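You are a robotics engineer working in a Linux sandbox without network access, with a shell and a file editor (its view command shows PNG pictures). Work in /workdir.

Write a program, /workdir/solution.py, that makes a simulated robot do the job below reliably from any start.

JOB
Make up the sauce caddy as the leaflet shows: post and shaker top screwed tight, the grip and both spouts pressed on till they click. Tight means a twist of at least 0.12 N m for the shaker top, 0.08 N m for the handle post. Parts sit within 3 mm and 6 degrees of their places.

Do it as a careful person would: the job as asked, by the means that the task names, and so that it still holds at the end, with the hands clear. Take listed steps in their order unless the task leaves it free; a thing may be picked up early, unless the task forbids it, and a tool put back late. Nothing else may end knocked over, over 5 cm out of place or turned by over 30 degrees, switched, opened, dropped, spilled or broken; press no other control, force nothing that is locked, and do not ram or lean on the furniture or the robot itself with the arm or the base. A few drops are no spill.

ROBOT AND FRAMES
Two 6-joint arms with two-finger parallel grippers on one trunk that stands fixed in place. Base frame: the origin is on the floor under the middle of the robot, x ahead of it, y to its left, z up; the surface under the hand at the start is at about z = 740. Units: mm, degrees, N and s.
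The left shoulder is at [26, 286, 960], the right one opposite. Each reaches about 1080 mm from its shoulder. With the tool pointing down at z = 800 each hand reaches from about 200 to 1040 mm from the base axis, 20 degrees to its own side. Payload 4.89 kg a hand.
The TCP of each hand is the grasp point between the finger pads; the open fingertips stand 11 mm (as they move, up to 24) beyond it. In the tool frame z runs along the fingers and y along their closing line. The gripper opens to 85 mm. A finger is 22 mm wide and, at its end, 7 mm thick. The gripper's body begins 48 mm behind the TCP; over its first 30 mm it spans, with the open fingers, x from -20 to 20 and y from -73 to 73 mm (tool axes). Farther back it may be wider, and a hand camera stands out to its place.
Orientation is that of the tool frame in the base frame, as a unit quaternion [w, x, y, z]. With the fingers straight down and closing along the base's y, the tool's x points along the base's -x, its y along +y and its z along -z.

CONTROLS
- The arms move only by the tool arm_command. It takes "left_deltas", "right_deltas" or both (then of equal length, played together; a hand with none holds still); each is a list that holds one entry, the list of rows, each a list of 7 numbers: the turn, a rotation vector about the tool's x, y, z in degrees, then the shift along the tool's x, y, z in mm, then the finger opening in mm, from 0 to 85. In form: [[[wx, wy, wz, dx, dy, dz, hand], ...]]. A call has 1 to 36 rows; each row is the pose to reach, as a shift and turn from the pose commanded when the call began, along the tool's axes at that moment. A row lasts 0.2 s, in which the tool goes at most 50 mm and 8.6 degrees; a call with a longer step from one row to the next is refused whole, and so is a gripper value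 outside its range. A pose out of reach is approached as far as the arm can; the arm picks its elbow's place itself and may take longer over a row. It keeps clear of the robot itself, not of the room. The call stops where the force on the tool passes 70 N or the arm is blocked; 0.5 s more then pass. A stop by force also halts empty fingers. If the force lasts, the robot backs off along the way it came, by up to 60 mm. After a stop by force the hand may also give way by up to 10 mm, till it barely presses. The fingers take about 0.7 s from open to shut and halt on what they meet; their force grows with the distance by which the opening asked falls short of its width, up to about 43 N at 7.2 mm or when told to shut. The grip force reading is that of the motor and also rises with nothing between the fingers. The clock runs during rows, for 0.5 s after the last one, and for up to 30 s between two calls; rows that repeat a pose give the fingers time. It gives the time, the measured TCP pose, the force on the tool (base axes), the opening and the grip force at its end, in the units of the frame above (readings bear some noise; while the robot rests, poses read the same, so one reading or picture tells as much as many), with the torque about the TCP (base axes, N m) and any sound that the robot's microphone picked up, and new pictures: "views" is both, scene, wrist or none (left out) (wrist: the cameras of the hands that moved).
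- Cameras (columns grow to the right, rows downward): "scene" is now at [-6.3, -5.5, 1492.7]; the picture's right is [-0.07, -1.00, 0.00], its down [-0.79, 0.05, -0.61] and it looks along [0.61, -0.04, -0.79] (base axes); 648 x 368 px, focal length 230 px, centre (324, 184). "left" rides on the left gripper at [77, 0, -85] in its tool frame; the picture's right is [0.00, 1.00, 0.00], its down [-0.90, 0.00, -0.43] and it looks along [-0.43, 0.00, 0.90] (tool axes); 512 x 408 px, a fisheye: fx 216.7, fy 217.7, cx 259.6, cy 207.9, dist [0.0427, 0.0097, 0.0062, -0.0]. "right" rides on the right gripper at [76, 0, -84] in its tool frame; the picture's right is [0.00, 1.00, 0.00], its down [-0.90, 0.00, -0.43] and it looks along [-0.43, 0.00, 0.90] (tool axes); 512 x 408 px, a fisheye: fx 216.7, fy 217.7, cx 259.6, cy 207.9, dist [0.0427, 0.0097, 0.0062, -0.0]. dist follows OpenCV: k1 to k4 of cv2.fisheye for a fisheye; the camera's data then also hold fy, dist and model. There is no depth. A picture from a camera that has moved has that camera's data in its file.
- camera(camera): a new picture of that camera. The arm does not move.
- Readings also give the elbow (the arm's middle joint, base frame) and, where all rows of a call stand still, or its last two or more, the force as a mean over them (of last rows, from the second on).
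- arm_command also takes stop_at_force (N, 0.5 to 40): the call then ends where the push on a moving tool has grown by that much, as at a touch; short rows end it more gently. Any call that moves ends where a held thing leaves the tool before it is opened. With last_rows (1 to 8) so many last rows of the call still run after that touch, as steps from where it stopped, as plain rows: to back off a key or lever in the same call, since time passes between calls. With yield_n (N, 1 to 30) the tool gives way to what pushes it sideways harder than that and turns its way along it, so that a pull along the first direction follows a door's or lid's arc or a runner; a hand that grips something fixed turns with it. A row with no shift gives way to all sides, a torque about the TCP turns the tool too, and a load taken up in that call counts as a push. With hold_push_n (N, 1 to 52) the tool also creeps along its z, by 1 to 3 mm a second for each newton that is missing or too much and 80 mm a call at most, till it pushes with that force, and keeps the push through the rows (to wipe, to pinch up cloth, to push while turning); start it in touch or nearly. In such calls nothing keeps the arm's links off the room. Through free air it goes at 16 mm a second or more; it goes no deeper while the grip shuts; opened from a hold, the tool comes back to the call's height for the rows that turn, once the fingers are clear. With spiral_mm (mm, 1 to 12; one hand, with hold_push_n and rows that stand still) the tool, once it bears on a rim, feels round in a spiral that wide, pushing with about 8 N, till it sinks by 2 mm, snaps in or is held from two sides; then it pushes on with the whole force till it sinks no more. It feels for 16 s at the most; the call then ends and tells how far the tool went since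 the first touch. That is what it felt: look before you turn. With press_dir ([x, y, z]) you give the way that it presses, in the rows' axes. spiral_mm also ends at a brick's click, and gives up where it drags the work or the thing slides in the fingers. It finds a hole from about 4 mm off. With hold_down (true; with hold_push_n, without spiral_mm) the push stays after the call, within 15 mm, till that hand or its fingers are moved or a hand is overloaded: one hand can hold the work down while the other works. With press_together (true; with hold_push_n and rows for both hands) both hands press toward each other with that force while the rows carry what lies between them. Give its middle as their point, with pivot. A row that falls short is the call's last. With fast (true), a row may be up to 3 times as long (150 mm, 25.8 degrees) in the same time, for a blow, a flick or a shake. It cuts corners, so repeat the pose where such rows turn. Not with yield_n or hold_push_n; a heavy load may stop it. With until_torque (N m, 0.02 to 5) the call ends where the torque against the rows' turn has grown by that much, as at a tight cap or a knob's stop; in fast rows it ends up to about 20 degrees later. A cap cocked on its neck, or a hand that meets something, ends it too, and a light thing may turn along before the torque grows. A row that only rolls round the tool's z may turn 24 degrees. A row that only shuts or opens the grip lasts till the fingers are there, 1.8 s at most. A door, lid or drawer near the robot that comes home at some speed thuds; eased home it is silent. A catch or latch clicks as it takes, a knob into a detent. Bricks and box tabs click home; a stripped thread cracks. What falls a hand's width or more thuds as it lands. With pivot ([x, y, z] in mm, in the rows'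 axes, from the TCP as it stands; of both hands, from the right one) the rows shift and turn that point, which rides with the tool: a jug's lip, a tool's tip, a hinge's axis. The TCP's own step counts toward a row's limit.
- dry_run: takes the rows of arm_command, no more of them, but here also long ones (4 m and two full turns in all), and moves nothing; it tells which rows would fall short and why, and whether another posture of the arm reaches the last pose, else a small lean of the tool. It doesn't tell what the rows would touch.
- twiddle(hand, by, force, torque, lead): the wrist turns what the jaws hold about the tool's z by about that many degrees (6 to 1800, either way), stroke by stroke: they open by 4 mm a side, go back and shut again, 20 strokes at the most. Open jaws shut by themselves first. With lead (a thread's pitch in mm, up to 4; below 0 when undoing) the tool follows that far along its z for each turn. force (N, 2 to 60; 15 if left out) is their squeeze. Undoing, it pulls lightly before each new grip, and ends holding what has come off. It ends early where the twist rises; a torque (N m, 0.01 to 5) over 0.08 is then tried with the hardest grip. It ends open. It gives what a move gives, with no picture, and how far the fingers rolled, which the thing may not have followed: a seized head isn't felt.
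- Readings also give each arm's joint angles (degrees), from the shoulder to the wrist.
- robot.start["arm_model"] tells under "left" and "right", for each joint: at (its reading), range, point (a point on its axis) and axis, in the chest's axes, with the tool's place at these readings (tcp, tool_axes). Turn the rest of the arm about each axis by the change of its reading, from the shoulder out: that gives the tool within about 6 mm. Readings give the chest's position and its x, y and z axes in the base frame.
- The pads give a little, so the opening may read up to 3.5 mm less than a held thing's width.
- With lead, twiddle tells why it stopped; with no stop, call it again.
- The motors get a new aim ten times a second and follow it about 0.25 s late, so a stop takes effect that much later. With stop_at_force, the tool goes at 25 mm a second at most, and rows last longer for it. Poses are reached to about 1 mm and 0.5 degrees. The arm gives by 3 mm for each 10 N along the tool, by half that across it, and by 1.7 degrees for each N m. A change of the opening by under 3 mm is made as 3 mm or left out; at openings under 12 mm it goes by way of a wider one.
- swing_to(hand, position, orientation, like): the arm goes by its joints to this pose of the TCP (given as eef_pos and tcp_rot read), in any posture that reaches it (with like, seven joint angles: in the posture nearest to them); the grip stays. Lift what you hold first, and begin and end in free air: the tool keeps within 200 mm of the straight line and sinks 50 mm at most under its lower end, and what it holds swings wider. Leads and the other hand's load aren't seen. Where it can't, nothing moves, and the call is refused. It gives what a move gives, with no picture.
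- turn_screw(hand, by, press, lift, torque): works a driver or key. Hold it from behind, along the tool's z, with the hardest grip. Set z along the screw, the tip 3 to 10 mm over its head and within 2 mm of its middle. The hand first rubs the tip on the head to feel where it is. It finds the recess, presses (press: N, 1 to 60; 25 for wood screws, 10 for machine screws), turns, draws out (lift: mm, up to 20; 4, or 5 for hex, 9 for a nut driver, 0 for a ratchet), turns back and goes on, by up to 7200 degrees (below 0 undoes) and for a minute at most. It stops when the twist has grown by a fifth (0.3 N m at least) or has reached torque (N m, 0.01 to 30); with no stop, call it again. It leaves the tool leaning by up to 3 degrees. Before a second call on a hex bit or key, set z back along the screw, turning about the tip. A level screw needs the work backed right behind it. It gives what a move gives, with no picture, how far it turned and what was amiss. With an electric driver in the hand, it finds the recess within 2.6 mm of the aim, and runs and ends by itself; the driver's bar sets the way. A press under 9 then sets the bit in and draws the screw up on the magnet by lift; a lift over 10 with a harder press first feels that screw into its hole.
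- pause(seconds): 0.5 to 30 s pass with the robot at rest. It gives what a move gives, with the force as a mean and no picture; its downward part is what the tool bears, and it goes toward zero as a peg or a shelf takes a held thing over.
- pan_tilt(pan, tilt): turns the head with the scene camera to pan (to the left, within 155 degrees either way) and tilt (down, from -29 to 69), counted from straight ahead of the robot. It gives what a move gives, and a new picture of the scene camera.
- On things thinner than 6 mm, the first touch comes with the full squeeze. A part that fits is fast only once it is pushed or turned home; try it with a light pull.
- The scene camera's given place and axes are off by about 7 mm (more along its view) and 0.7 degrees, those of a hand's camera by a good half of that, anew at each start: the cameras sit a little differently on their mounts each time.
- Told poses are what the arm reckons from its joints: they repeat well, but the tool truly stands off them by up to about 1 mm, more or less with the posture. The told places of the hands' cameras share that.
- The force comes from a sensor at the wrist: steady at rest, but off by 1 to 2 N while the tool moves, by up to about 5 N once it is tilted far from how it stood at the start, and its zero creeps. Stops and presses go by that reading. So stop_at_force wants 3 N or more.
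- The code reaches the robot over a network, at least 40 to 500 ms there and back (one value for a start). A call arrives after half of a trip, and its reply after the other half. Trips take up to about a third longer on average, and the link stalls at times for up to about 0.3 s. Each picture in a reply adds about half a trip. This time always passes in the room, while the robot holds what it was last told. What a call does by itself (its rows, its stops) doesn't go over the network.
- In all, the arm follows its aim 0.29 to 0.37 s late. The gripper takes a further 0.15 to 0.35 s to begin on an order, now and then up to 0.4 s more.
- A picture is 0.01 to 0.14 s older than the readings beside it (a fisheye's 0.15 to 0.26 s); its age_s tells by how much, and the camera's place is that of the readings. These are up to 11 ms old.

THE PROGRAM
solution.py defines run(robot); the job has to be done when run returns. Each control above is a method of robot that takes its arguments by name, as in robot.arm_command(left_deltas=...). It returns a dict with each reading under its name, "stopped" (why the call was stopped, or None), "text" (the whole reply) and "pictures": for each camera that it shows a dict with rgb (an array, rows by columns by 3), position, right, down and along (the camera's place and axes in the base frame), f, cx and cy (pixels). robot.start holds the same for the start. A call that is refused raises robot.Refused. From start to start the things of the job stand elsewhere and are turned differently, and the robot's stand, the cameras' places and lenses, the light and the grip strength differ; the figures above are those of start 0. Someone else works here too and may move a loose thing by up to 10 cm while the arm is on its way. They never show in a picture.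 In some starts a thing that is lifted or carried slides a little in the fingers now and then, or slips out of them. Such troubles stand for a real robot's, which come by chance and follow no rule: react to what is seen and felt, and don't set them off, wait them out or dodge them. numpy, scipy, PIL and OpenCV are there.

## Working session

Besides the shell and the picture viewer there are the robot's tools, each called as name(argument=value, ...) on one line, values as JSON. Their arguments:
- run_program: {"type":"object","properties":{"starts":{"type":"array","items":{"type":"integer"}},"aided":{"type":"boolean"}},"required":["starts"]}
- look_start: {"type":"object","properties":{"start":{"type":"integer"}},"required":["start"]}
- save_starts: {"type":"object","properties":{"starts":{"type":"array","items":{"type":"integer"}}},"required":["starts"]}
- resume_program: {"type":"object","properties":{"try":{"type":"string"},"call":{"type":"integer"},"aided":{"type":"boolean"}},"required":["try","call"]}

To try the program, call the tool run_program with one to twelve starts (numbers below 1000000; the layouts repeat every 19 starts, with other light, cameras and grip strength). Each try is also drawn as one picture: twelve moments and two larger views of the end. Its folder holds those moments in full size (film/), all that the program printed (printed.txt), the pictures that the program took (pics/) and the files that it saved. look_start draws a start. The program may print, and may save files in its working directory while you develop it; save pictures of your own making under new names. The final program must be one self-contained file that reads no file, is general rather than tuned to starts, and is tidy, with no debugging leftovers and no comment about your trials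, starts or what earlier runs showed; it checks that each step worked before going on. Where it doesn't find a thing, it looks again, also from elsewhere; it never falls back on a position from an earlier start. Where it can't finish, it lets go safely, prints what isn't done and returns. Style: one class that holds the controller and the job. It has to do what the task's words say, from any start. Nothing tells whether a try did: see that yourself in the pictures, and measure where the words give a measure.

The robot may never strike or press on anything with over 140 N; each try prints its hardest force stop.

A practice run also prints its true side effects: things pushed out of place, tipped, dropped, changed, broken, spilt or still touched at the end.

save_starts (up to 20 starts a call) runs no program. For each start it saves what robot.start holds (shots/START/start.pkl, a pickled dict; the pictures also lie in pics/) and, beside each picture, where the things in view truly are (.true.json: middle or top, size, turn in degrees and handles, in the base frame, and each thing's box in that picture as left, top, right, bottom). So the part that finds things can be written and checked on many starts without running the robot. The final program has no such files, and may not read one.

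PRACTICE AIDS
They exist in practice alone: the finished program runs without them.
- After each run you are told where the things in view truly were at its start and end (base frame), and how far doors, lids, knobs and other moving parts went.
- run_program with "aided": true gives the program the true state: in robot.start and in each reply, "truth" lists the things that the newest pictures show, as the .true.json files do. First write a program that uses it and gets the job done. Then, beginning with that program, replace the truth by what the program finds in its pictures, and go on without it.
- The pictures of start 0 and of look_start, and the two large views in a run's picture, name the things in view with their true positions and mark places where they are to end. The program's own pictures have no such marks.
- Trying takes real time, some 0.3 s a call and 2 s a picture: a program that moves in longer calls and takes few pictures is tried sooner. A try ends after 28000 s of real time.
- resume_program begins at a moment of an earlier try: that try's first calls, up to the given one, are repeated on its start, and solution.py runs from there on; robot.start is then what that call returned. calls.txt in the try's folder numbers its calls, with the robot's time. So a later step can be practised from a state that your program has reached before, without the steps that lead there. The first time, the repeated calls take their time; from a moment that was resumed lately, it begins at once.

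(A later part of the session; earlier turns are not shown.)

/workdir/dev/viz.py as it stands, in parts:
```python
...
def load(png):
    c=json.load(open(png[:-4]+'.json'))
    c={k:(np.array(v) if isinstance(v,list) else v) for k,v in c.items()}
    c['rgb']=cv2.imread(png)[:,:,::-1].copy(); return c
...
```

```bash
cd /workdir && ls && wc -l src/* && cat src/a_geometry.py
```

```text
dev
pics
runs
shots
solution.py
src
start0
  215 src/a_geometry.py
  240 src/c_motion.py
  197 src/e_steps.py
   73 src/x_aid.py
  725 total
"""Make up the sauce caddy as its leaflet shows.

Units are mm, degrees, N and N m, in the base frame.  A tool pose is [x, y, z, yaw, lean]: the TCP, the heading of the
tool, and how far the fingers are swung from straight down towards that heading.  A part's place is (origin, axis): the
middle of its underside and the direction from there to its top.
"""
from functools import lru_cache
from types import SimpleNamespace

import cv2
import numpy as np
from scipy.ndimage import gaussian_filter1d, map_coordinates
from scipy.optimize import least_squares
from scipy.spatial.transform import Rotation

TABLE = 740.0
DECK = TABLE + 30.0
CADDY_HALF = (105.0, 64.0)
HANDS = ("left", "right")
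SIDE = {"left": 1, "right": -1}
Z = np.array([0.0, 0.0, 1.0])
UP = np.array([0.0, 0.0, 1.0, 0.0, 0.0])
ARM_GIVE = 0.41  # mm by which the commanded pose runs ahead of the tool for each N of push


def part(label, seat, home, entry, hold, width, outline, host=None):
    """Describe a part.

    seat: its place in the caddy's own axes; home: the height of its underside over the table once fitted; entry: how
    far it sinks from the first possible touch; hold, width: the height of the fingertips on it and its width there;
    outline: (radius, height, colour of the stretch that ends there), from the underside up; host: the part it goes on.
    """
    profile = np.array([point[:2] for point in outline], float)
    return SimpleNamespace(label=label, seat=seat, home=home, entry=entry, hold=hold, width=width, host=host,
                           profile=profile, colours=[point[2] for point in outline], height=profile[-1, 1])


def spout_outline(colour):
    return [(14, 0, colour), (14, 15, colour), (4.5, 19, colour), (2.3, 33, colour)]


# In the leaflet's order.
PARTS = {
    "post": part("handle post", (0, 30), 30, 12, 110, 13,
                 [(16, 0, "steel"), (16, 16, "steel"), (7, 16, "steel"), (7, 136, "steel"), (4, 136, "steel"),
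                  (4, 146, "steel")]),
    "grip": part("handle grip", (0, 30), 165, 11, 9, 33.5,
                 [(11, 0, "black"), (11, 13, "black"), (17, 16, "black"), (17, 23, "black"), (14, 26, "black")], "post"),
    "soy": part("soy bottle", (-68, 30), 10, 20, 99.5, 18,
                [(21, 0, "black"), (23, 2, "black"), (23, 24, "black"), (23, 48, "red"), (19.5, 72, "black"),
                 (12.5, 98, "black"), (9, 98, "black"), (9, 108, "black")]),
    "vinegar": part("vinegar bottle", (68, 30), 10, 20, 109.5, 18,
                    [(19, 0, "brown"), (21, 2, "brown"), (21, 22, "brown"), (21, 83, "yellow"), (17.5, 96, "brown"),
                     (12, 108, "brown"), (9, 108, "brown"), (9, 118, "brown")]),
    "red": part("red spout", (-68, 30), 108, 10, 3, 28, spout_outline("red"), "soy"),
    "yellow": part("yellow spout", (68, 30), 118, 10, 3, 28, spout_outline("yellow"), "vinegar"),
    "pot": part("chilli pot", (-68, -30), 10, 20, 32, 48,
                [(22, 0, "white"), (24, 2, "white"), (24, 52, "white"), (20, 52, "white")]),
    "shaker": part("pepper shaker", (0, -30), 10, 20, 42, 36,
                   [(16.5, 0, "pepper"), (18, 2, "pepper"), (18, 27, "pepper"), (18, 45, "black"), (18, 61, "pepper"),
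                    (16, 63, "pepper"), (13.2, 63, "pepper"), (13.2, 73, "pepper")]),
    "picks": part("toothpick holder", (68, -30), 10, 20, 42, 31,
                  [(14, 0, "green"), (15.5, 2, "green"), (15.5, 64, "green"), (12, 72, "green")]),
    "top": part("shaker top", (0, -30), 73.6, 9.4, 2, 35,
                [(17.5, 0, "steel"), (17.5, 12, "steel"), (12, 16.5, "steel"), (3, 18, "steel")], "shaker"),
    "lid": part("chilli pot lid", (-68, -30), 55, 7, 16, 15.5,
                [(18, 0, "white"), (18, 7, "white"), (24, 7, "white"), (24, 9, "white"), (6.5, 15, "white"),
                 (7.8, 25, "blue"), (6, 28, "blue")], "pot"),
}
WELLS = {"soy": 23.75, "vinegar": 21.75, "pot": 24.75, "shaker": 18.75, "picks": 16.25}
PRESSED = ("grip", "red", "yellow")
# Length and turn of each thread, the twist to reach, the push while running down and the push while tightening.
THREADS = {"post": SimpleNamespace(length=4.0, turn=1440, twist=0.11, push=6, final_push=6),
           "top": SimpleNamespace(length=5.4, turn=540, twist=0.14, push=10, final_push=20)}


# ---------------------------------------------------------------------------------------------------------- geometry

def heading(yaw):
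    angle = np.radians(yaw)
    return np.stack([np.cos(angle), np.sin(angle), np.zeros_like(angle)], -1)


def unit(vectors):
    return vectors / (np.linalg.norm(vectors, axis=-1, keepdims=True) + 1e-9)


def axes_about(axis):
    """A rotation matrix whose third column is the given direction."""
    first = unit(np.cross([0.0, 1.0, 0.0] if abs(axis[2]) > 0.7 else Z, axis))
    return np.stack([first, np.cross(axis, first), axis], 1)


def tool_axes(pose):
    pose = np.asarray(pose, float)
    ahead, side = heading(pose[..., 3]), heading(pose[..., 3] + 90)
    lean = np.radians(pose[..., 4])[..., None]
    along = ahead * np.sin(lean) - Z * np.cos(lean)
    return np.stack([np.cross(side, along), side, along], -1)


def tip_reach(opening):
    """How far the fingertips stand beyond the TCP."""
    return np.sqrt(57.5 ** 2 - (opening / 2 - 5.7) ** 2) - 33.2


def pose_with(local, point, yaw, lean):
    """The poses that bring a point given in the tool's axes to a point in the room."""
    yaw, lean = np.broadcast_arrays(np.asarray(yaw, float), np.asarray(lean, float))
    pose = np.concatenate([np.zeros(yaw.shape + (3,)), yaw[..., None], lean[..., None]], -1)
    pose[..., :3] = point - tool_axes(pose) @ np.asarray(local, float)
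    return pose


def tip_pose(point, yaw, lean, opening):
    return pose_with([0, 0, tip_reach(opening)], point, yaw, lean)


def grasp_pose(name, origin, yaw, lean):
    """The poses that hold an upright part; a leaning fingertip keeps its lower corner off what lies beneath it."""
    spec = PARTS[name]
    corner = 11 * abs(np.sin(np.radians(lean))) if name in ("soy", "vinegar", "red", "yellow", "top", "lid") else 0
    return tip_pose(origin + Z * (spec.hold + corner), yaw, lean, spec.width)


def interpolate(poses, step, turn):
    """Fill a list of poses with steps of at most `step` mm and `turn` degrees, leaving out the first."""
    path = [np.asarray(poses[0], float)]
    for goal in poses[1:]:
        start, change = path[-1], np.asarray(goal, float) - path[-1]
        count = max(1, int(np.ceil(max(np.linalg.norm(change[:3]) / step, np.hypot(*change[3:]) / turn))))
        path += [start + change * k / count for k in range(1, count + 1)]
    return np.array(path[1:])


def box_points(x, y, z, pitch):
    ticks = [np.linspace(low, high, int(np.ceil(abs(high - low) / pitch)) + 1) for low, high in (x, y, z)]
    points = np.stack(np.meshgrid(*ticks, indexing="ij"), -1)
    shell = np.ones(points.shape[:3], bool)
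    shell[1:-1, 1:-1, 1:-1] = False
    return points[shell]


@lru_cache(maxsize=None)
def hand_points(opening):
    """Points all over the gripper and its camera, in the tool's axes."""
    half, tip = opening / 2, tip_reach(opening)
    finger = [box_points((-11, 11), (half, half + 7.5), (tip - 6, tip), 8),
              box_points((-11, 11), (half, half + 13), (tip - 38, tip - 6), 11),
              box_points((-16, 16), (half, half + 31), (tip - 52, tip - 41), 11)]
    for share in np.linspace(0, 1, 5):
        y = (1 - share) * (half + 31) + share * (62 + 0.13 * opening)
        z = (1 - share) * (tip - 50) - share * (62 + 0.3 * opening)
        finger.append(box_points((-19, 19), (10, y), (z, z), 12))
    finger = np.vstack(finger)
    body = [39 * heading(np.arange(0, 360, 15.0)) + Z * z for z in (-100, -130, -160, -200, -250, -295)]
    plug = box_points((-55, -28), (-16, 16), (-123, -82), 11)
    camera = box_points((60, 98), (-18, 18), (-118, -80), 13)
    return np.vstack([finger, finger * [1, -1, 1], *body, plug, camera])


def radius_at(name, height):
    radii, heights = PARTS[name].profile.T
    heights = heights + 1e-6 * np.arange(len(heights))
    return np.maximum(np.interp(height - 0.01, heights, radii), np.interp(height + 0.01, heights, radii))


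def solid_points(name, place):
    """Points all over a part that stands or lies at the given place."""
    heights = np.unique(np.r_[PARTS[name].profile[:, 1], np.arange(0, PARTS[name].height, 12)])
    ring = heading(np.arange(0, 360, 30.0))
    points = np.vstack([ring * radius_at(name, height) + Z * height for height in heights])
    return place[0] + points @ axes_about(place[1]).T


def arm_posture(hand, poses):
    """For each pose, the margin in degrees to the arm's limits, and the centres of balls that cover its wrist."""
    axes, sign = tool_axes(poses), -SIDE[hand]
    shoulder = np.array([60.0, 420.0 * SIDE[hand], 960.0])
    wrist = poses[:, :3] - 242 * axes[:, :, 2]
    x, y = (wrist - shoulder)[:, :2].T
    bearing = np.degrees(np.arctan2(y, x) - sign * np.arcsin(np.minimum(134 / np.hypot(x, y), 1)))
    ahead, side = heading(bearing), heading(bearing + 90)
    link = np.cross(axes[:, :, 2], side)
    bend = np.degrees(np.arcsin(np.minimum(np.linalg.norm(link, axis=1), 1)))
    link = unit(link)
    middle = wrist - 100 * link
    span = np.hypot(np.sum((middle - shoulder) * ahead, 1), middle[:, 2] - shoulder[2])
    elbow = np.degrees(np.arccos(np.clip((span ** 2 - 425 ** 2 - 392 ** 2) / (2 * 425 * 392), -1, 1)))
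    roll = -np.degrees(np.arctan2(np.sum(link * axes[:, :, 1], 1), -np.sum(link * axes[:, :, 0], 1)))
    roll += 360 * np.round((poses[:, 3] - bearing - roll) / 360)
    margin = np.min([elbow - 15, 152 - elbow, bend - 20, 168 - abs(roll)], 0)
    outer = middle - sign * 127 * side
    balls = [middle + sign * 15 * side, middle - 20 * link, (middle + wrist) / 2, (middle + outer) / 2, outer,
             outer - sign * 20 * side]
    return margin, np.stack(balls, 1)


def caddy_point(caddy, u, v, z):
    return np.array([caddy[0], caddy[1], z]) + u * heading(caddy[2]) + v * heading(caddy[2] + 90)


def local_xy(frame, x, y):
    """Coordinates along and across the heading of a frame given as (x, y, yaw)."""
    cos, sin, _ = heading(frame[2])
    return (x - frame[0]) * cos + (y - frame[1]) * sin, (y - frame[1]) * cos - (x - frame[0]) * sin


def longest_run(flags):
    """First and last index of the longest stretch of true values, or None."""
    edges = np.flatnonzero(np.diff(np.r_[0, flags.astype(int), 0])).reshape(-1, 2)
    if not len(edges):
        return None
    first, end = edges[np.argmax(edges[:, 1] - edges[:, 0])]
    return first, end - 1
```

```bash
cd /workdir && cat src/c_motion.py
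```

```text
class SauceCaddyJob:
    """Drives the two arms and makes up the caddy.  A step that goes wrong raises RuntimeError and is tried again."""

    def __init__(self, robot):
        self.robot = robot
        self.reading = robot.start
        self.heard = []
        self.opening = {hand: min(85.0, robot.start[hand + "_gripper_width"]) for hand in HANDS}
        self.mount = {hand: np.zeros(6) for hand in HANDS}
        self.table = None      # near, far, right and left edge
        self.leaflet = None    # middle of its front foot and the heading into it
        self.caddy = None      # x, y, yaw
        self.places = {}       # every part that is not in a hand
        self.held = None
        self.done = []

    # ------------------------------------------------------------------------------------------------------- moving

    def frame(self, hand):
        w, x, y, z = self.reading[hand + "_tcp_rot"]
        return np.array(self.reading[hand + "_eef_pos"], float), Rotation.from_quat([x, y, z, w]).as_matrix()

    def pose(self, hand):
        position, axes = self.frame(hand)
        yaw = np.degrees(np.arctan2(-axes[0, 1], axes[1, 1]))
        joints = self.reading[hand + "_joint angles"]
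        yaw += 360 * np.round((SIDE[hand] * (joints[6] - joints[0]) - yaw) / 360)
        return np.r_[position, yaw, np.degrees(np.arctan2(axes[:, 2] @ heading(yaw), -axes[2, 2]))]

    def command(self, hand, rows, **options):
        """Play rows of turn and shift.  Any stop but an awaited touch is a setback."""
        rows = [[*map(float, row), float(self.opening[hand])] for row in rows]
        self.reading = self.robot.arm_command(**{hand + "_deltas": [rows]}, **options)
        if self.reading.get("heard"):
            self.heard.append(str(self.reading["heard"]))
        stop = self.reading["stopped"]
        if stop and "as much as was asked" not in stop:
            raise RuntimeError(stop)
        return bool(stop)

    def move(self, hand, *poses, step=45, **options):
        """Go through the poses in straight lines; tell whether a touch ended the move."""
        path = interpolate([self.pose(hand), *poses], step, 8)
        while len(path):
            count = 20 if np.ptp(path[:36, 3]) + np.ptp(path[:36, 4]) > 160 else 36
            leg, path = path[:count], path[count:]
            position, axes = self.frame(hand)
            turns = Rotation.from_matrix(axes.T @ tool_axes(leg)).as_rotvec(degrees=True)
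            if self.command(hand, np.c_[turns, (leg[:, :3] - position) @ axes], **options):
                return True
        return False

    def feel(self, hand, pose, force=4, step=3):
        return self.move(hand, pose, step=step, stop_at_force=force)

    def rise(self, hand, height):
        self.move(hand, self.pose(hand) + UP * height, step=15)

    def fingers(self, hand, opening):
        self.opening[hand] = min(opening, 85)
        self.command(hand, [np.zeros(6)])
        return self.reading[hand + "_gripper_width"]

    def push(self, hand, force, turn=0.0, step=8.0):
        """Push straight down, while turning the fingertips clockwise about the vertical."""
        down = self.frame(hand)[1].T @ -Z
        angles = np.linspace(0, turn, int(np.ceil(turn / step)) + 1)[1:] if turn else np.zeros(6)
        pivot = [0.0, 0.0, float(tip_reach(self.reading[hand + "_gripper_width"]))]
        self.command(hand, [[*down * angle, 0, 0, 0] for angle in angles], hold_push_n=force,
                     press_dir=down.tolist(), pivot=pivot)

    def ease(self, hand):
        """Take the push off the tool."""
        lift = ARM_GIVE * max(self.reading[hand + "_contact_force"][2], 0) * (self.frame(hand)[1].T @ Z)
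        self.command(hand, [[0, 0, 0, *lift * share] for share in (0.5, 1)])

    def twist(self, hand):
        """The torque about the vertical through the fingertips."""
        lever = self.frame(hand)[1][:, 2] * tip_reach(self.reading[hand + "_gripper_width"]) / 1000
        return self.reading[hand + "_ft_torque"][2] - np.cross(lever, self.reading[hand + "_contact_force"])[2]

    # ----------------------------------------------------------------------------------------------------- planning

    def home(self, name):
        return caddy_point(self.caddy, *PARTS[name].seat, TABLE + PARTS[name].home)

    def pillars(self, skip):
        """The parts and the stud as upright cylinders: x, y, radius, top."""
        pillars = [[*self.home("post")[:2], 3, DECK + 12]] if "post" not in skip else []
        for name, (origin, axis) in self.places.items():
            if name in skip:
                continue
            profile = PARTS[name].profile
            if axis[2] > 0.9:
                pillars += [[*origin[:2], max(low[0], high[0]), origin[2] + high[1]]
                            for low, high in zip(profile, profile[1:]) if high[1] > low[1]]
            else:
                for height in np.arange(3, PARTS[name].height, 8):
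                    centre, radius = origin + axis * height, radius_at(name, height)
                    pillars.append([*centre[:2], radius + 1, centre[2] + radius])
        return pillars

    def room_gap(self, points, skip):
        """How far each point stays from the wall, the leaflet, the caddy and the parts."""
        x, y, z = np.moveaxis(points, -1, 0)
        behind, across = local_xy(self.leaflet, x, y)
        to_leaflet = np.maximum(np.maximum(0.259 * (z - TABLE) - 0.966 * behind, abs(across) - 210), z - TABLE - 290)
        u, v = local_xy(self.caddy, x, y)
        to_caddy = np.maximum(np.maximum(abs(u) - CADDY_HALF[0], abs(v) - CADDY_HALF[1]), z - DECK)
        to_next_table = np.maximum(y - self.table[2] + 70, z - TABLE - 110)
        gap = np.minimum(np.minimum(self.table[1] - x, to_leaflet), np.minimum(to_caddy, to_next_table))
        low, high = points.reshape(-1, 3).min(0) - 30, points.reshape(-1, 3).max(0) + 30
        for px, py, radius, top in self.pillars(skip):
            if top > low[2] and low[0] - radius < px < high[0] + radius and low[1] - radius < py < high[1] + radius:
                gap = np.minimum(gap, np.maximum(np.hypot(x - px, y - py) - radius, z - top))
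        return gap

    def clearance(self, hand, poses, opening, skip=(), load=None):
        """The free space round the hand at each pose, up to 30 mm; far below zero where the arm cannot go."""
        poses = np.atleast_2d(poses)
        local = hand_points(round(opening))
        body = local[:, 2] < -30
        if load is not None:
            local, body = np.vstack([local, load]), np.r_[body, np.ones(len(load), bool)]
        points = (local @ np.swapaxes(tool_axes(poses), 1, 2) + poses[:, None, :3]).astype(np.float32)
        margin, balls = arm_posture(hand, poses)
        gap = np.minimum(self.room_gap(points, skip).min(1), points[:, body, 2].min(1) - TABLE)
        gap = np.minimum(gap, np.minimum(self.room_gap(balls, skip), balls[..., 2] - TABLE).min(1) - 48)
        return np.where(margin > 0, np.minimum(gap, 30), margin - 100)

    def merit(self, hand, poses, opening, skip, approach=30):
        """How good each pose is to come down to: roomy, well within reach and with little turn of the wrist."""
        gap = np.minimum(self.clearance(hand, poses, opening, skip),
                         self.clearance(hand, poses + UP * approach, opening, skip))
        reach = np.minimum(arm_posture(hand, poses)[0], 25) / 5
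        return np.minimum(gap, 12) + 3 * np.minimum(gap - 3, 0) + reach - abs(poses[:, 3]) / 100

    def route(self, hand, start, goal):
        """Up, across and down, at the lowest height that leaves room all the way."""
        opening, load = self.opening[hand], None
        if self.held and self.held.hand == hand:
            opening, load = PARTS[self.held.name].width, solid_points(self.held.name, self.held.place)
        best_gap, best = -np.inf, None
        for height in np.arange(max(start[2], goal[2]), max(start[2], goal[2], 1120) + 1, 20):
            for back in (0, 70, 140):
                corners = np.array([start, start, goal, goal])
                corners[:, 2] = height
                corners[1:3, 0] = np.minimum(corners[1:3, 0], max(start[0], goal[0]) - back)
                corners = corners if back else corners[[0, 3]]
                gap = self.clearance(hand, np.vstack([corners[0], interpolate(corners, 15, 8)]), opening, load=load).min()
                if gap > best_gap + 1:
                    best_gap, best = gap, [*corners, goal]
                if gap >= 18:
                    return [*corners, goal]
        if best_gap < 0:
            raise RuntimeError("no free way for the %s hand" % hand)
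        return best

    def travel(self, hand, goal):
        """Bring a hand over to a pose, with the other one out of its way."""
        self.park(HANDS[hand == "left"])
        self.move(hand, *self.route(hand, self.pose(hand), np.asarray(goal, float)))

    def park(self, hand):
        goal = np.array([400, 500 * SIDE[hand], 1020, 0, 0.0])
        if np.linalg.norm(self.pose(hand) - goal) > 20:
            self.move(hand, *self.route(hand, self.pose(hand), goal))

    def plan_carry(self, name, origin, target):
        """Choose the hand, the lean and the two headings for taking an upright part to a target."""
        spec, yaws = PARTS[name], np.arange(-195, 196, 15.0)
        best = SimpleNamespace(merit=-np.inf)
        for lean in (0, 12, -12, 24, -24, -36, -48):
            for hand in HANDS:
                picks, puts = grasp_pose(name, origin, yaws, lean), grasp_pose(name, target, yaws, lean)
                at_pick = self.merit(hand, picks, spec.width + 18, (name,))
                at_put = self.merit(hand, puts, spec.width + 12, (name, spec.host))
                merit = at_pick.max() + at_put.max() - abs(lean) / 4
                if merit > best.merit:
                    best = SimpleNamespace(merit=merit, hand=hand, lean=lean, pick_yaw=yaws[at_pick.argmax()],
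                                           put_yaw=yaws[at_put.argmax()])
            if best.merit > 28:
                break
        if best.merit < -20:
            raise RuntimeError("no room to take hold of the " + spec.label)
        return best

    def plan_stand(self, name):
        """Choose how to take a lying part between the fingers and swing it upright onto a free spot."""
        origin, axis = self.places[name]
        azimuth, elevation = np.degrees(np.arctan2(axis[1], axis[0])), np.degrees(np.arcsin(axis[2]))
        picks = []
        for way, leans in ((1, (-45, -35, -25, -15, 0)), (-1, (45, 35, 25, 15, 0))):
            for yaw in azimuth + 90 - 90 * way + np.array([-360, 0, 360]):
                for lean in leans:
                    for station in (40, 50, 60, 72, 85, 100):
                        low = origin + axis * station
                        low[2] = TABLE + 1.5 + 11 * abs(np.sin(np.radians(lean)))
                        picks.append([*tip_pose(low, yaw, lean, 14), way, station])
        picks = np.array(picks)
        yaws, best = np.arange(-160, 161, 20.0), SimpleNamespace(merit=-np.inf)
        spots = [caddy_point(self.caddy, u, 6, DECK) for u in (-31, 31)]
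        for hand in HANDS:
            at_pick = self.merit(hand, picks[:, :5], 34, (name,)) - abs(picks[:, 6] - 50) / 4
            for index in np.argsort(-at_pick)[:30]:
                if at_pick[index] + 17 < best.merit:
                    break
                pick, way = picks[index, :5], picks[index, 5]
                foot = tool_axes(pick).T @ (origin - pick[:3])
                for spot in spots:
                    puts = pose_with(foot, spot, yaws, pick[4] + way * (90 - elevation))
                    at_put = self.merit(hand, puts, 34, (name,))
                    if at_pick[index] + at_put.max() > best.merit:
                        best = SimpleNamespace(merit=at_pick[index] + at_put.max(), hand=hand, pick=pick, spot=spot,
                                               put=puts[at_put.argmax()], station=picks[index, 6])
        if best.merit < -20:
            raise RuntimeError("no room to stand up the " + PARTS[name].label)
        return best

    def plan_strokes(self, name, origin, first_hand):
        """Choose the hand, the lean and the widest sweep of headings for screwing a part."""
        spec, yaws = PARTS[name], np.arange(-210, 211, 5.0)
        best = SimpleNamespace(merit=-np.inf)
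        for lean in (0, 10, -10, 20, -20, 28, -28):
            for hand in HANDS:
                poses = grasp_pose(name, origin, yaws, lean)
                gap = self.clearance(hand, poses, spec.width + 10, (name, spec.host))
                for need in (10, 6, 3):
                    run = longest_run((gap > need) & (arm_posture(hand, poses)[0] > 4))
                    if run is None or run[0] == run[1]:
                        continue
                    middle, sweep = yaws[list(run)].mean(), min(yaws[run[1]] - yaws[run[0]], 180)
                    merit = min(sweep, 100) * (need + 2) / 12 - abs(lean) / 2 + 25 * (hand == first_hand)
                    if merit > best.merit:
                        best = SimpleNamespace(merit=merit, hand=hand, lean=lean, first=middle + sweep / 2, sweep=sweep)
        if best.merit == -np.inf:
            raise RuntimeError("no room to turn the " + spec.label)
        return best
```

```bash
cd /workdir && cat src/e_steps.py src/x_aid.py
```

```text
    # -------------------------------------------------------------------------------------------------------- steps

    def grasp(self, hand, name, width):
        found = self.fingers(hand, 0)
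        if abs(found - width) > 2.5:
            raise RuntimeError("the fingers closed to %.1f mm, not on the %s" % (found, PARTS[name].label))

    def take(self, hand, name, place):
        """Note that a part is now in the hand, with its place in the tool's axes."""
        position, axes = self.frame(hand)
        self.places.pop(name)
        self.held = SimpleNamespace(hand=hand, name=name, place=((place[0] - position) @ axes, place[1] @ axes))

    def held_place(self):
        position, axes = self.frame(self.held.hand)
        return position + axes @ self.held.place[0], axes @ self.held.place[1]

    def release(self, opening):
        hand, name = self.held.hand, self.held.name
        self.places[name] = (self.held_place()[0], Z)
        self.fingers(hand, opening)
        self.held = None

    def stand_up(self, name):
        """Swing a lying part upright and set it down."""
        plan = self.plan_stand(name)
        hand = plan.hand
        self.fingers(hand, 34)
        self.travel(hand, plan.pick + UP * 45)
        self.confirm(hand, name)
        plan = self.plan_stand(name)
        self.travel(hand, plan.pick + UP * 25)
        if self.feel(hand, plan.pick, force=6, step=5) and self.pose(hand)[2] > plan.pick[2] + 3:
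            raise RuntimeError("the fingers met something over the " + PARTS[name].label)
        self.grasp(hand, name, PARTS[name].width)
        self.take(hand, name, self.places[name])
        self.rise(hand, 25)
        self.travel(hand, plan.put + UP * 35)
        self.aim(name)
        self.feel(hand, plan.put - UP * 12, step=4)
        self.release(34)
        away = self.pose(hand)
        away[:3] -= 45 * tool_axes(away)[:, 2]
        self.move(hand, away, step=15)

    def fetch(self, name):
        """Pick up an upright part, centring it between the fingers from two sides."""
        spec = PARTS[name]
        plan = self.plan_carry(name, self.places[name][0], self.home(name))
        hand, opening = plan.hand, spec.width + 18
        self.fingers(hand, opening)
        self.travel(hand, grasp_pose(name, self.places[name][0], plan.pick_yaw, plan.lean)
                    + UP * (spec.height - spec.hold + 20))
        origin = self.confirm(hand, name)[0]
        grasp = grasp_pose(name, origin, plan.pick_yaw, plan.lean)
        self.move(hand, grasp + UP * (spec.height - spec.hold + 8))
        if self.feel(hand, grasp, force=6, step=5) and self.pose(hand)[2] > grasp[2] + 2:
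            raise RuntimeError("the fingers met something over the " + spec.label)
        self.grasp(hand, name, spec.width)
        for turn in (90, -90, 70, -70, 50, -50):
            sweep = grasp_pose(name, origin, plan.pick_yaw + np.linspace(0, turn, 13), plan.lean)
            if self.clearance(hand, sweep, spec.width + 12, (name,)).min() > 5:
                self.fingers(hand, spec.width + 12)
                self.move(hand, *sweep[1:])
                self.grasp(hand, name, spec.width)
                break
        position, axes = self.frame(hand)
        self.take(hand, name, (np.r_[(position + axes[:, 2] * tip_reach(spec.width))[:2], origin[2]], Z))
        self.rise(hand, 25)
        return plan

    def insert(self, name, plan):
        """Lower the held part onto or into its place, trying round about if it lands on a rim."""
        spec, hand = PARTS[name], plan.hand
        rest = THREADS[name].length if name in THREADS else 0

        def pose_at(origin):
            return pose_with(self.held.place[0], origin, plan.put_yaw, plan.lean)

        self.travel(hand, pose_at(self.home(name) + Z * (spec.entry + 30)))
        target = self.aim(name)
        for shift in [np.zeros(3), *1.5 * heading(np.arange(0, 360, 60.0)), *3 * heading(np.arange(20, 380, 40.0))]:
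            self.move(hand, pose_at(target + shift + Z * (spec.entry + 4)), step=15)
            self.feel(hand, pose_at(target + shift - Z * 5), force=5)
            if self.held_place()[0][2] < target[2] + rest + (spec.entry - rest) / 2:
                return
            self.rise(hand, 4)
        raise RuntimeError("the %s did not go into its place" % spec.label)

    def clicked(self):
        return any("snap" in sound or "click" in sound for sound in self.heard)

    def press(self, name, plan):
        """Push a cap home till it clicks: first in the fingers, then harder with the fingertips on its top."""
        spec, hand = PARTS[name], plan.hand
        for force in (12, 20):
            if not self.clicked():
                self.push(hand, force)
        self.ease(hand)
        self.release(spec.width + 12)
        origin = np.r_[self.places[name][0][:2], self.home(name)[2]]
        self.places[name] = (origin, Z)
        self.rise(hand, spec.height - spec.hold + 8)
        if self.clicked():
            return
        shoulder, yaws = origin + Z * (spec.height if name == "grip" else 19), np.arange(-195, 196, 15.0)
        poses = np.vstack([tip_pose(shoulder, yaws, lean, 13) for lean in (0, 10, -10)])
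        pose = poses[np.argmax(self.merit(hand, poses, 13, (name, spec.host)) - abs(poses[:, 4]) / 2)]
        self.fingers(hand, 13)
        self.travel(hand, pose + UP * 20)
        self.feel(hand, pose - UP * 5)
        for force in (25, 33, 41, 47, 52):
            if not self.clicked():
                self.push(hand, force)
        self.ease(hand)
        self.rise(hand, 25)
        if not self.clicked():
            raise RuntimeError("the %s did not click" % spec.label)

    def screw(self, name, plan):
        """Run a part down its thread stroke by stroke, till the twist has stayed high through two strokes."""
        spec, thread = PARTS[name], THREADS[name]
        self.release(spec.width + 10)
        centre = np.r_[self.places[name][0][:2], self.home(name)[2]]
        strokes = self.plan_strokes(name, centre, plan.hand)
        hand, turned, tight = strokes.hand, 0.0, 0
        self.rise(plan.hand, spec.height - spec.hold + 12)
        self.fingers(hand, spec.width + 10)
        start = grasp_pose(name, centre + Z * thread.length, strokes.first, strokes.lean)
        self.travel(hand, start + UP * (spec.height - spec.hold + 12))
        self.feel(hand, start, force=6, step=5)
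        while tight < 2:
            if turned > thread.turn + 900:
                raise RuntimeError("the %s does not get tight" % spec.label)
            self.grasp(hand, name, spec.width)
            final = tight > 0 or turned >= thread.turn
            sweep = min(strokes.sweep, 60 if final else thread.turn + 20 - turned)
            rest = self.twist(hand)
            self.push(hand, thread.final_push if final else thread.push, sweep)
            turned += sweep
            tight = tight + 1 if self.twist(hand) - rest > thread.twist else 0
            self.trace("stroke %s turned %d twist %.3f" % (name, turned, self.twist(hand) - rest), hand)
            self.ease(hand)
            self.fingers(hand, spec.width + 10)
            if tight < 2:
                origin = centre + Z * thread.length * max(0.0, 1 - turned / thread.turn)
                yaws = np.linspace(strokes.first - sweep, strokes.first, int(np.ceil(sweep / 7.5)) + 1)
                self.move(hand, *grasp_pose(name, origin, yaws[1:], strokes.lean))
        self.places[name] = (centre, Z)
        self.rise(hand, spec.height - spec.hold + 20)
        return hand

    def fit(self, name):
        spec = PARTS[name]
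        if self.places[name][1][2] < 0.9:
            self.stand_up(name)
        plan = self.fetch(name)
        hand = plan.hand
        self.heard = []
        self.insert(name, plan)
        if name in PRESSED:
            self.press(name, plan)
        elif name in THREADS:
            hand = self.screw(name, plan)
        else:
            self.release(spec.width + 12)
            self.rise(hand, spec.height - spec.hold + 20)
        self.verify(hand, name)

    def let_go(self):
        """Open whatever is shut and lift both hands clear."""
        for hand in HANDS:
            if self.held and self.held.hand == hand and self.reading[hand + "_gripper_width"] > 5:
                self.feel(hand, self.pose(hand) - UP * 250, step=5)
            self.fingers(hand, max(self.reading[hand + "_gripper_width"] + 14, 30))
            if self.pose(hand)[2] < 1000:
                self.rise(hand, 60)
        self.held = None

    def run(self):
        self.first_survey()
        for name in PARTS:
            for _ in range(4):
                try:
                    self.fit(name)
                    self.done.append(name)
                    break
                except (RuntimeError, self.robot.Refused) as trouble:
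                    print("%s: %s" % (PARTS[name].label, trouble))
                    self.let_go()
                    self.survey()
            else:
                break
        for hand in HANDS:
            self.park(hand)
        print("not done:", [name for name in PARTS if name not in self.done])

import pickle, time, traceback
np.set_printoptions(suppress=True,precision=1,linewidth=200)
FULL={'soy':'soy bottle','vinegar':'vinegar bottle','pot':'chilli pot','shaker':'pepper shaker','picks':'toothpick holder','lid':'chilli pot lid','post':'handle post','grip':'handle grip','red':'red spout','yellow':'yellow spout','top':'shaker top'}
def true_place(t,n):
    a=heading(t['yaw'])*np.sin(np.radians(t['tilt']))+Z*np.cos(np.radians(t['tilt']))
    return np.array(t['centre'])-a*PARTS[n].height/2,a
class Aided(SauceCaddyJob):
    def __init__(self,robot):
        super().__init__(robot); self.log=[]; self.truth={}; self.note(robot.start)
    def note(self,rep):
        for x in rep.get('truth') or []: self.truth[x['name']]=x
    def trace(self,tag,h):
        l=self.reading; print('   ',tag,'t',l['time_s'],h,self.pose(h),'F',l[h+'_contact_force'],'w',l[h+'_gripper_width'],l.get('heard',''))
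    def shot(self,hand,tag):
        rep=self.robot.camera(camera=hand); self.note(rep); p=dict(rep['pictures'][hand]); p['rgb']=cv2.imencode('.png',p['rgb'])[1].tobytes()
        self.log.append(dict(tag=tag,hand=hand,pic=p,truth=dict(self.truth),seen=[x['name'] for x in rep['truth']],reading={k:v for k,v in self.reading.items() if k not in('pictures','truth','arm_model')},held=self.held and (self.held.name,self.held.place),done=list(self.done),places=dict(self.places)))
    def from_truth(self):
        for n,k in FULL.items():
            if k in self.truth: self.places[n]=true_place(self.truth[k],n)
        t=self.truth['wooden caddy']; self.caddy=np.array([*t['centre'][:2],t['yaw']])
        t=self.truth['caddy leaflet']; self.leaflet=np.array([*(np.array(t['centre'])-73*heading(t['yaw']+90))[:2],t['yaw']+90])
        y=self.truth['clay lid']['centre'][1]+88
        self.table=np.array([t['centre'][0]-400,t['centre'][0]+78,y,y+760])
    def first_survey(self):
        for h in HANDS: self.move(h,[500,170*SIDE[h],1060,0,0])
        for h in HANDS: self.shot(h,'first')
        self.note(self.robot.camera(camera='scene'))
        self.from_truth()
        for h in HANDS:
            for yaw,lean,d in ((0,0,240),(70,0,250),(-70,0,250)):
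                p=pose_with(np.array([77,0,-85])+d*np.array([-.23,0,.97]),caddy_point(self.caddy,0,0,DECK),yaw,lean)
                while self.clearance(h,p,85)[0]<20 and p[2]<1080: p[2]+=15
                self.travel(h,p); self.shot(h,'calib')
            self.sweep(h)
        self.from_truth()
    def sweep(self,h):
        y=self.table[3]-130 if h=='left' else self.table[2]+130
        for x in (self.table[1]-150,self.table[0]+190):
            self.travel(h,[x,y,980,0,0]); self.shot(h,'side')
    def survey(self):
        for h in HANDS:
            self.fingers(h,85); self.travel(h,[self.table[0]+200,self.caddy[1]+60*SIDE[h],1000,0,0]); self.shot(h,'again'); self.sweep(h)
        self.from_truth(); print({n:(np.round(o),np.round(a,2).tolist()) for n,(o,a) in self.places.items() if n not in self.done})
    def confirm(self,hand,name):
        self.shot(hand,'confirm '+name); old=self.places[name]; self.from_truth(); new=self.places[name]
        d=np.linalg.norm(new[0]-old[0])
        if d>2: print('    MOVED',name,old[0],new[0],new[1])
        if d>8 or new[1]@old[1]<.9: raise RuntimeError('moved')
        return new
    def aim(self,name):
        h=self.held.hand; self.shot(h,'aim '+name); old=self.caddy; self.from_truth(); o,a=self.places.pop(name)
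        if np.abs(old-self.caddy).max()>1.5: print('    CADDY MOVED',old,self.caddy)
        p,R=self.frame(h); d=(o-p)@R-self.held.place[0]; da=a@R-self.held.place[1]
        print('    in hand',name,d,np.degrees(da),'SLID' if np.linalg.norm(d)>1.8 or np.linalg.norm(da)>.04 else '')
        if np.linalg.norm(d)>1.8: self.held.place=((o-p)@R,a@R)
        host=PARTS[name].host
        return np.r_[self.places[host][0][:2],self.home(name)[2]] if host else self.home(name)
    def feel(self,hand,pose,**kw):
        r=super().feel(hand,pose,**kw)
        if self.held: print('    feel',self.held.name,r,self.held_place()[0]-self.home(self.held.name),self.reading[hand+'_contact_force'])
        return r
    def push(self,hand,force,turn=0.0,**kw):
        super().push(hand,force,turn,**kw)
        if not turn: self.trace('push %d'%force,hand)
    def verify(self,hand,name):
        self.shot(hand,'verify '+name); self.from_truth(); o,a=self.places[name]
        print('==',name,hand,'t',self.reading['time_s'],'off',o-self.home(name),'tilt',self.truth[FULL[name]]['tilt'],self.caddy,self.heard)
def run(robot):
    j=Aided(robot)
    try: j.run()
    except Exception: traceback.print_exc()
    pickle.dump(j.log,open('log.pkl','wb'))
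```

```bash
cd /workdir && python3 - <<'E'
import json,glob
for s in range(19):
    names=set()
    for f in glob.glob(f'shots/{s}/pics/*.true.json'):
        d=json.load(open(f))
        L=d if isinstance(d,list) else d.get('things',d)
        for x in L: names.add(x['name'])
    print(s,len(names),'clay lid' in names,'caddy leaflet' in names, sorted(n for n in names if n not in ('soy bottle','vinegar bottle','chilli pot','pepper shaker','toothpick holder','chilli pot lid','handle post','handle grip','red spout','yellow spout','shaker top','wooden caddy','caddy leaflet')))
E
```

```text
0 16 True True ['clay cup', 'clay lid', 'tea strainer']
1 16 True True ['clay cup', 'clay lid', 'tea strainer']
2 16 True True ['clay lid', 'light switch rocker', 'tea strainer']
3 16 True True ['clay lid', 'light switch rocker', 'tea strainer']
4 16 True True ['clay lid', 'light switch rocker', 'tea strainer']
5 16 True True ['clay lid', 'tea strainer', 'tea tray']
6 16 True True ['clay lid', 'light switch rocker', 'tea strainer']
7 16 True True ['clay cup', 'clay lid', 'tea strainer']
8 16 True True ['clay lid', 'door lever', 'tea strainer']
9 16 True False ['clay cup', 'clay lid', 'light switch rocker', 'tea strainer']
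10 16 True True ['clay lid', 'light switch rocker', 'tea strainer']
11 16 True True ['clay lid', 'tea strainer', 'tea tray']
12 14 False True ['door lever']
13 16 True True ['clay lid', 'door lever', 'tea strainer']
14 16 True True ['clay lid', 'light switch rocker', 'tea strainer']
15 16 True False ['clay cup', 'clay lid', 'tea strainer', 'tea tray']
16 16 True True ['clay lid', 'light switch rocker', 'tea strainer']
17 16 True True ['clay cup', 'clay lid', 'tea strainer']
18 14 False True ['light switch rocker']
```

View /workdir/start0/pics/000_scene.png

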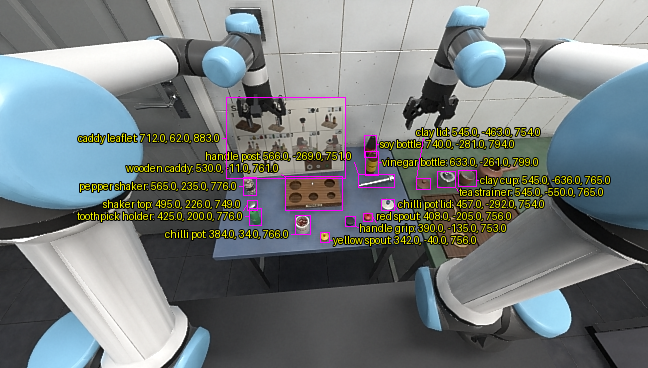

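```bash
cd /workdir && python3 - <<'E'
s=open('src/x_aid.py').read()
s=s.replace("""        y=self.truth['clay lid']['centre'][1]+88
""","""        y=self.truth['clay lid']['centre'][1]+88 if 'clay lid' in self.truth else -440
""")
open('src/x_aid.py','w').write(s)
E
cat src/a_geometry.py src/c_motion.py src/e_steps.py src/x_aid.py > solution.py
```

```text
(no output)
```

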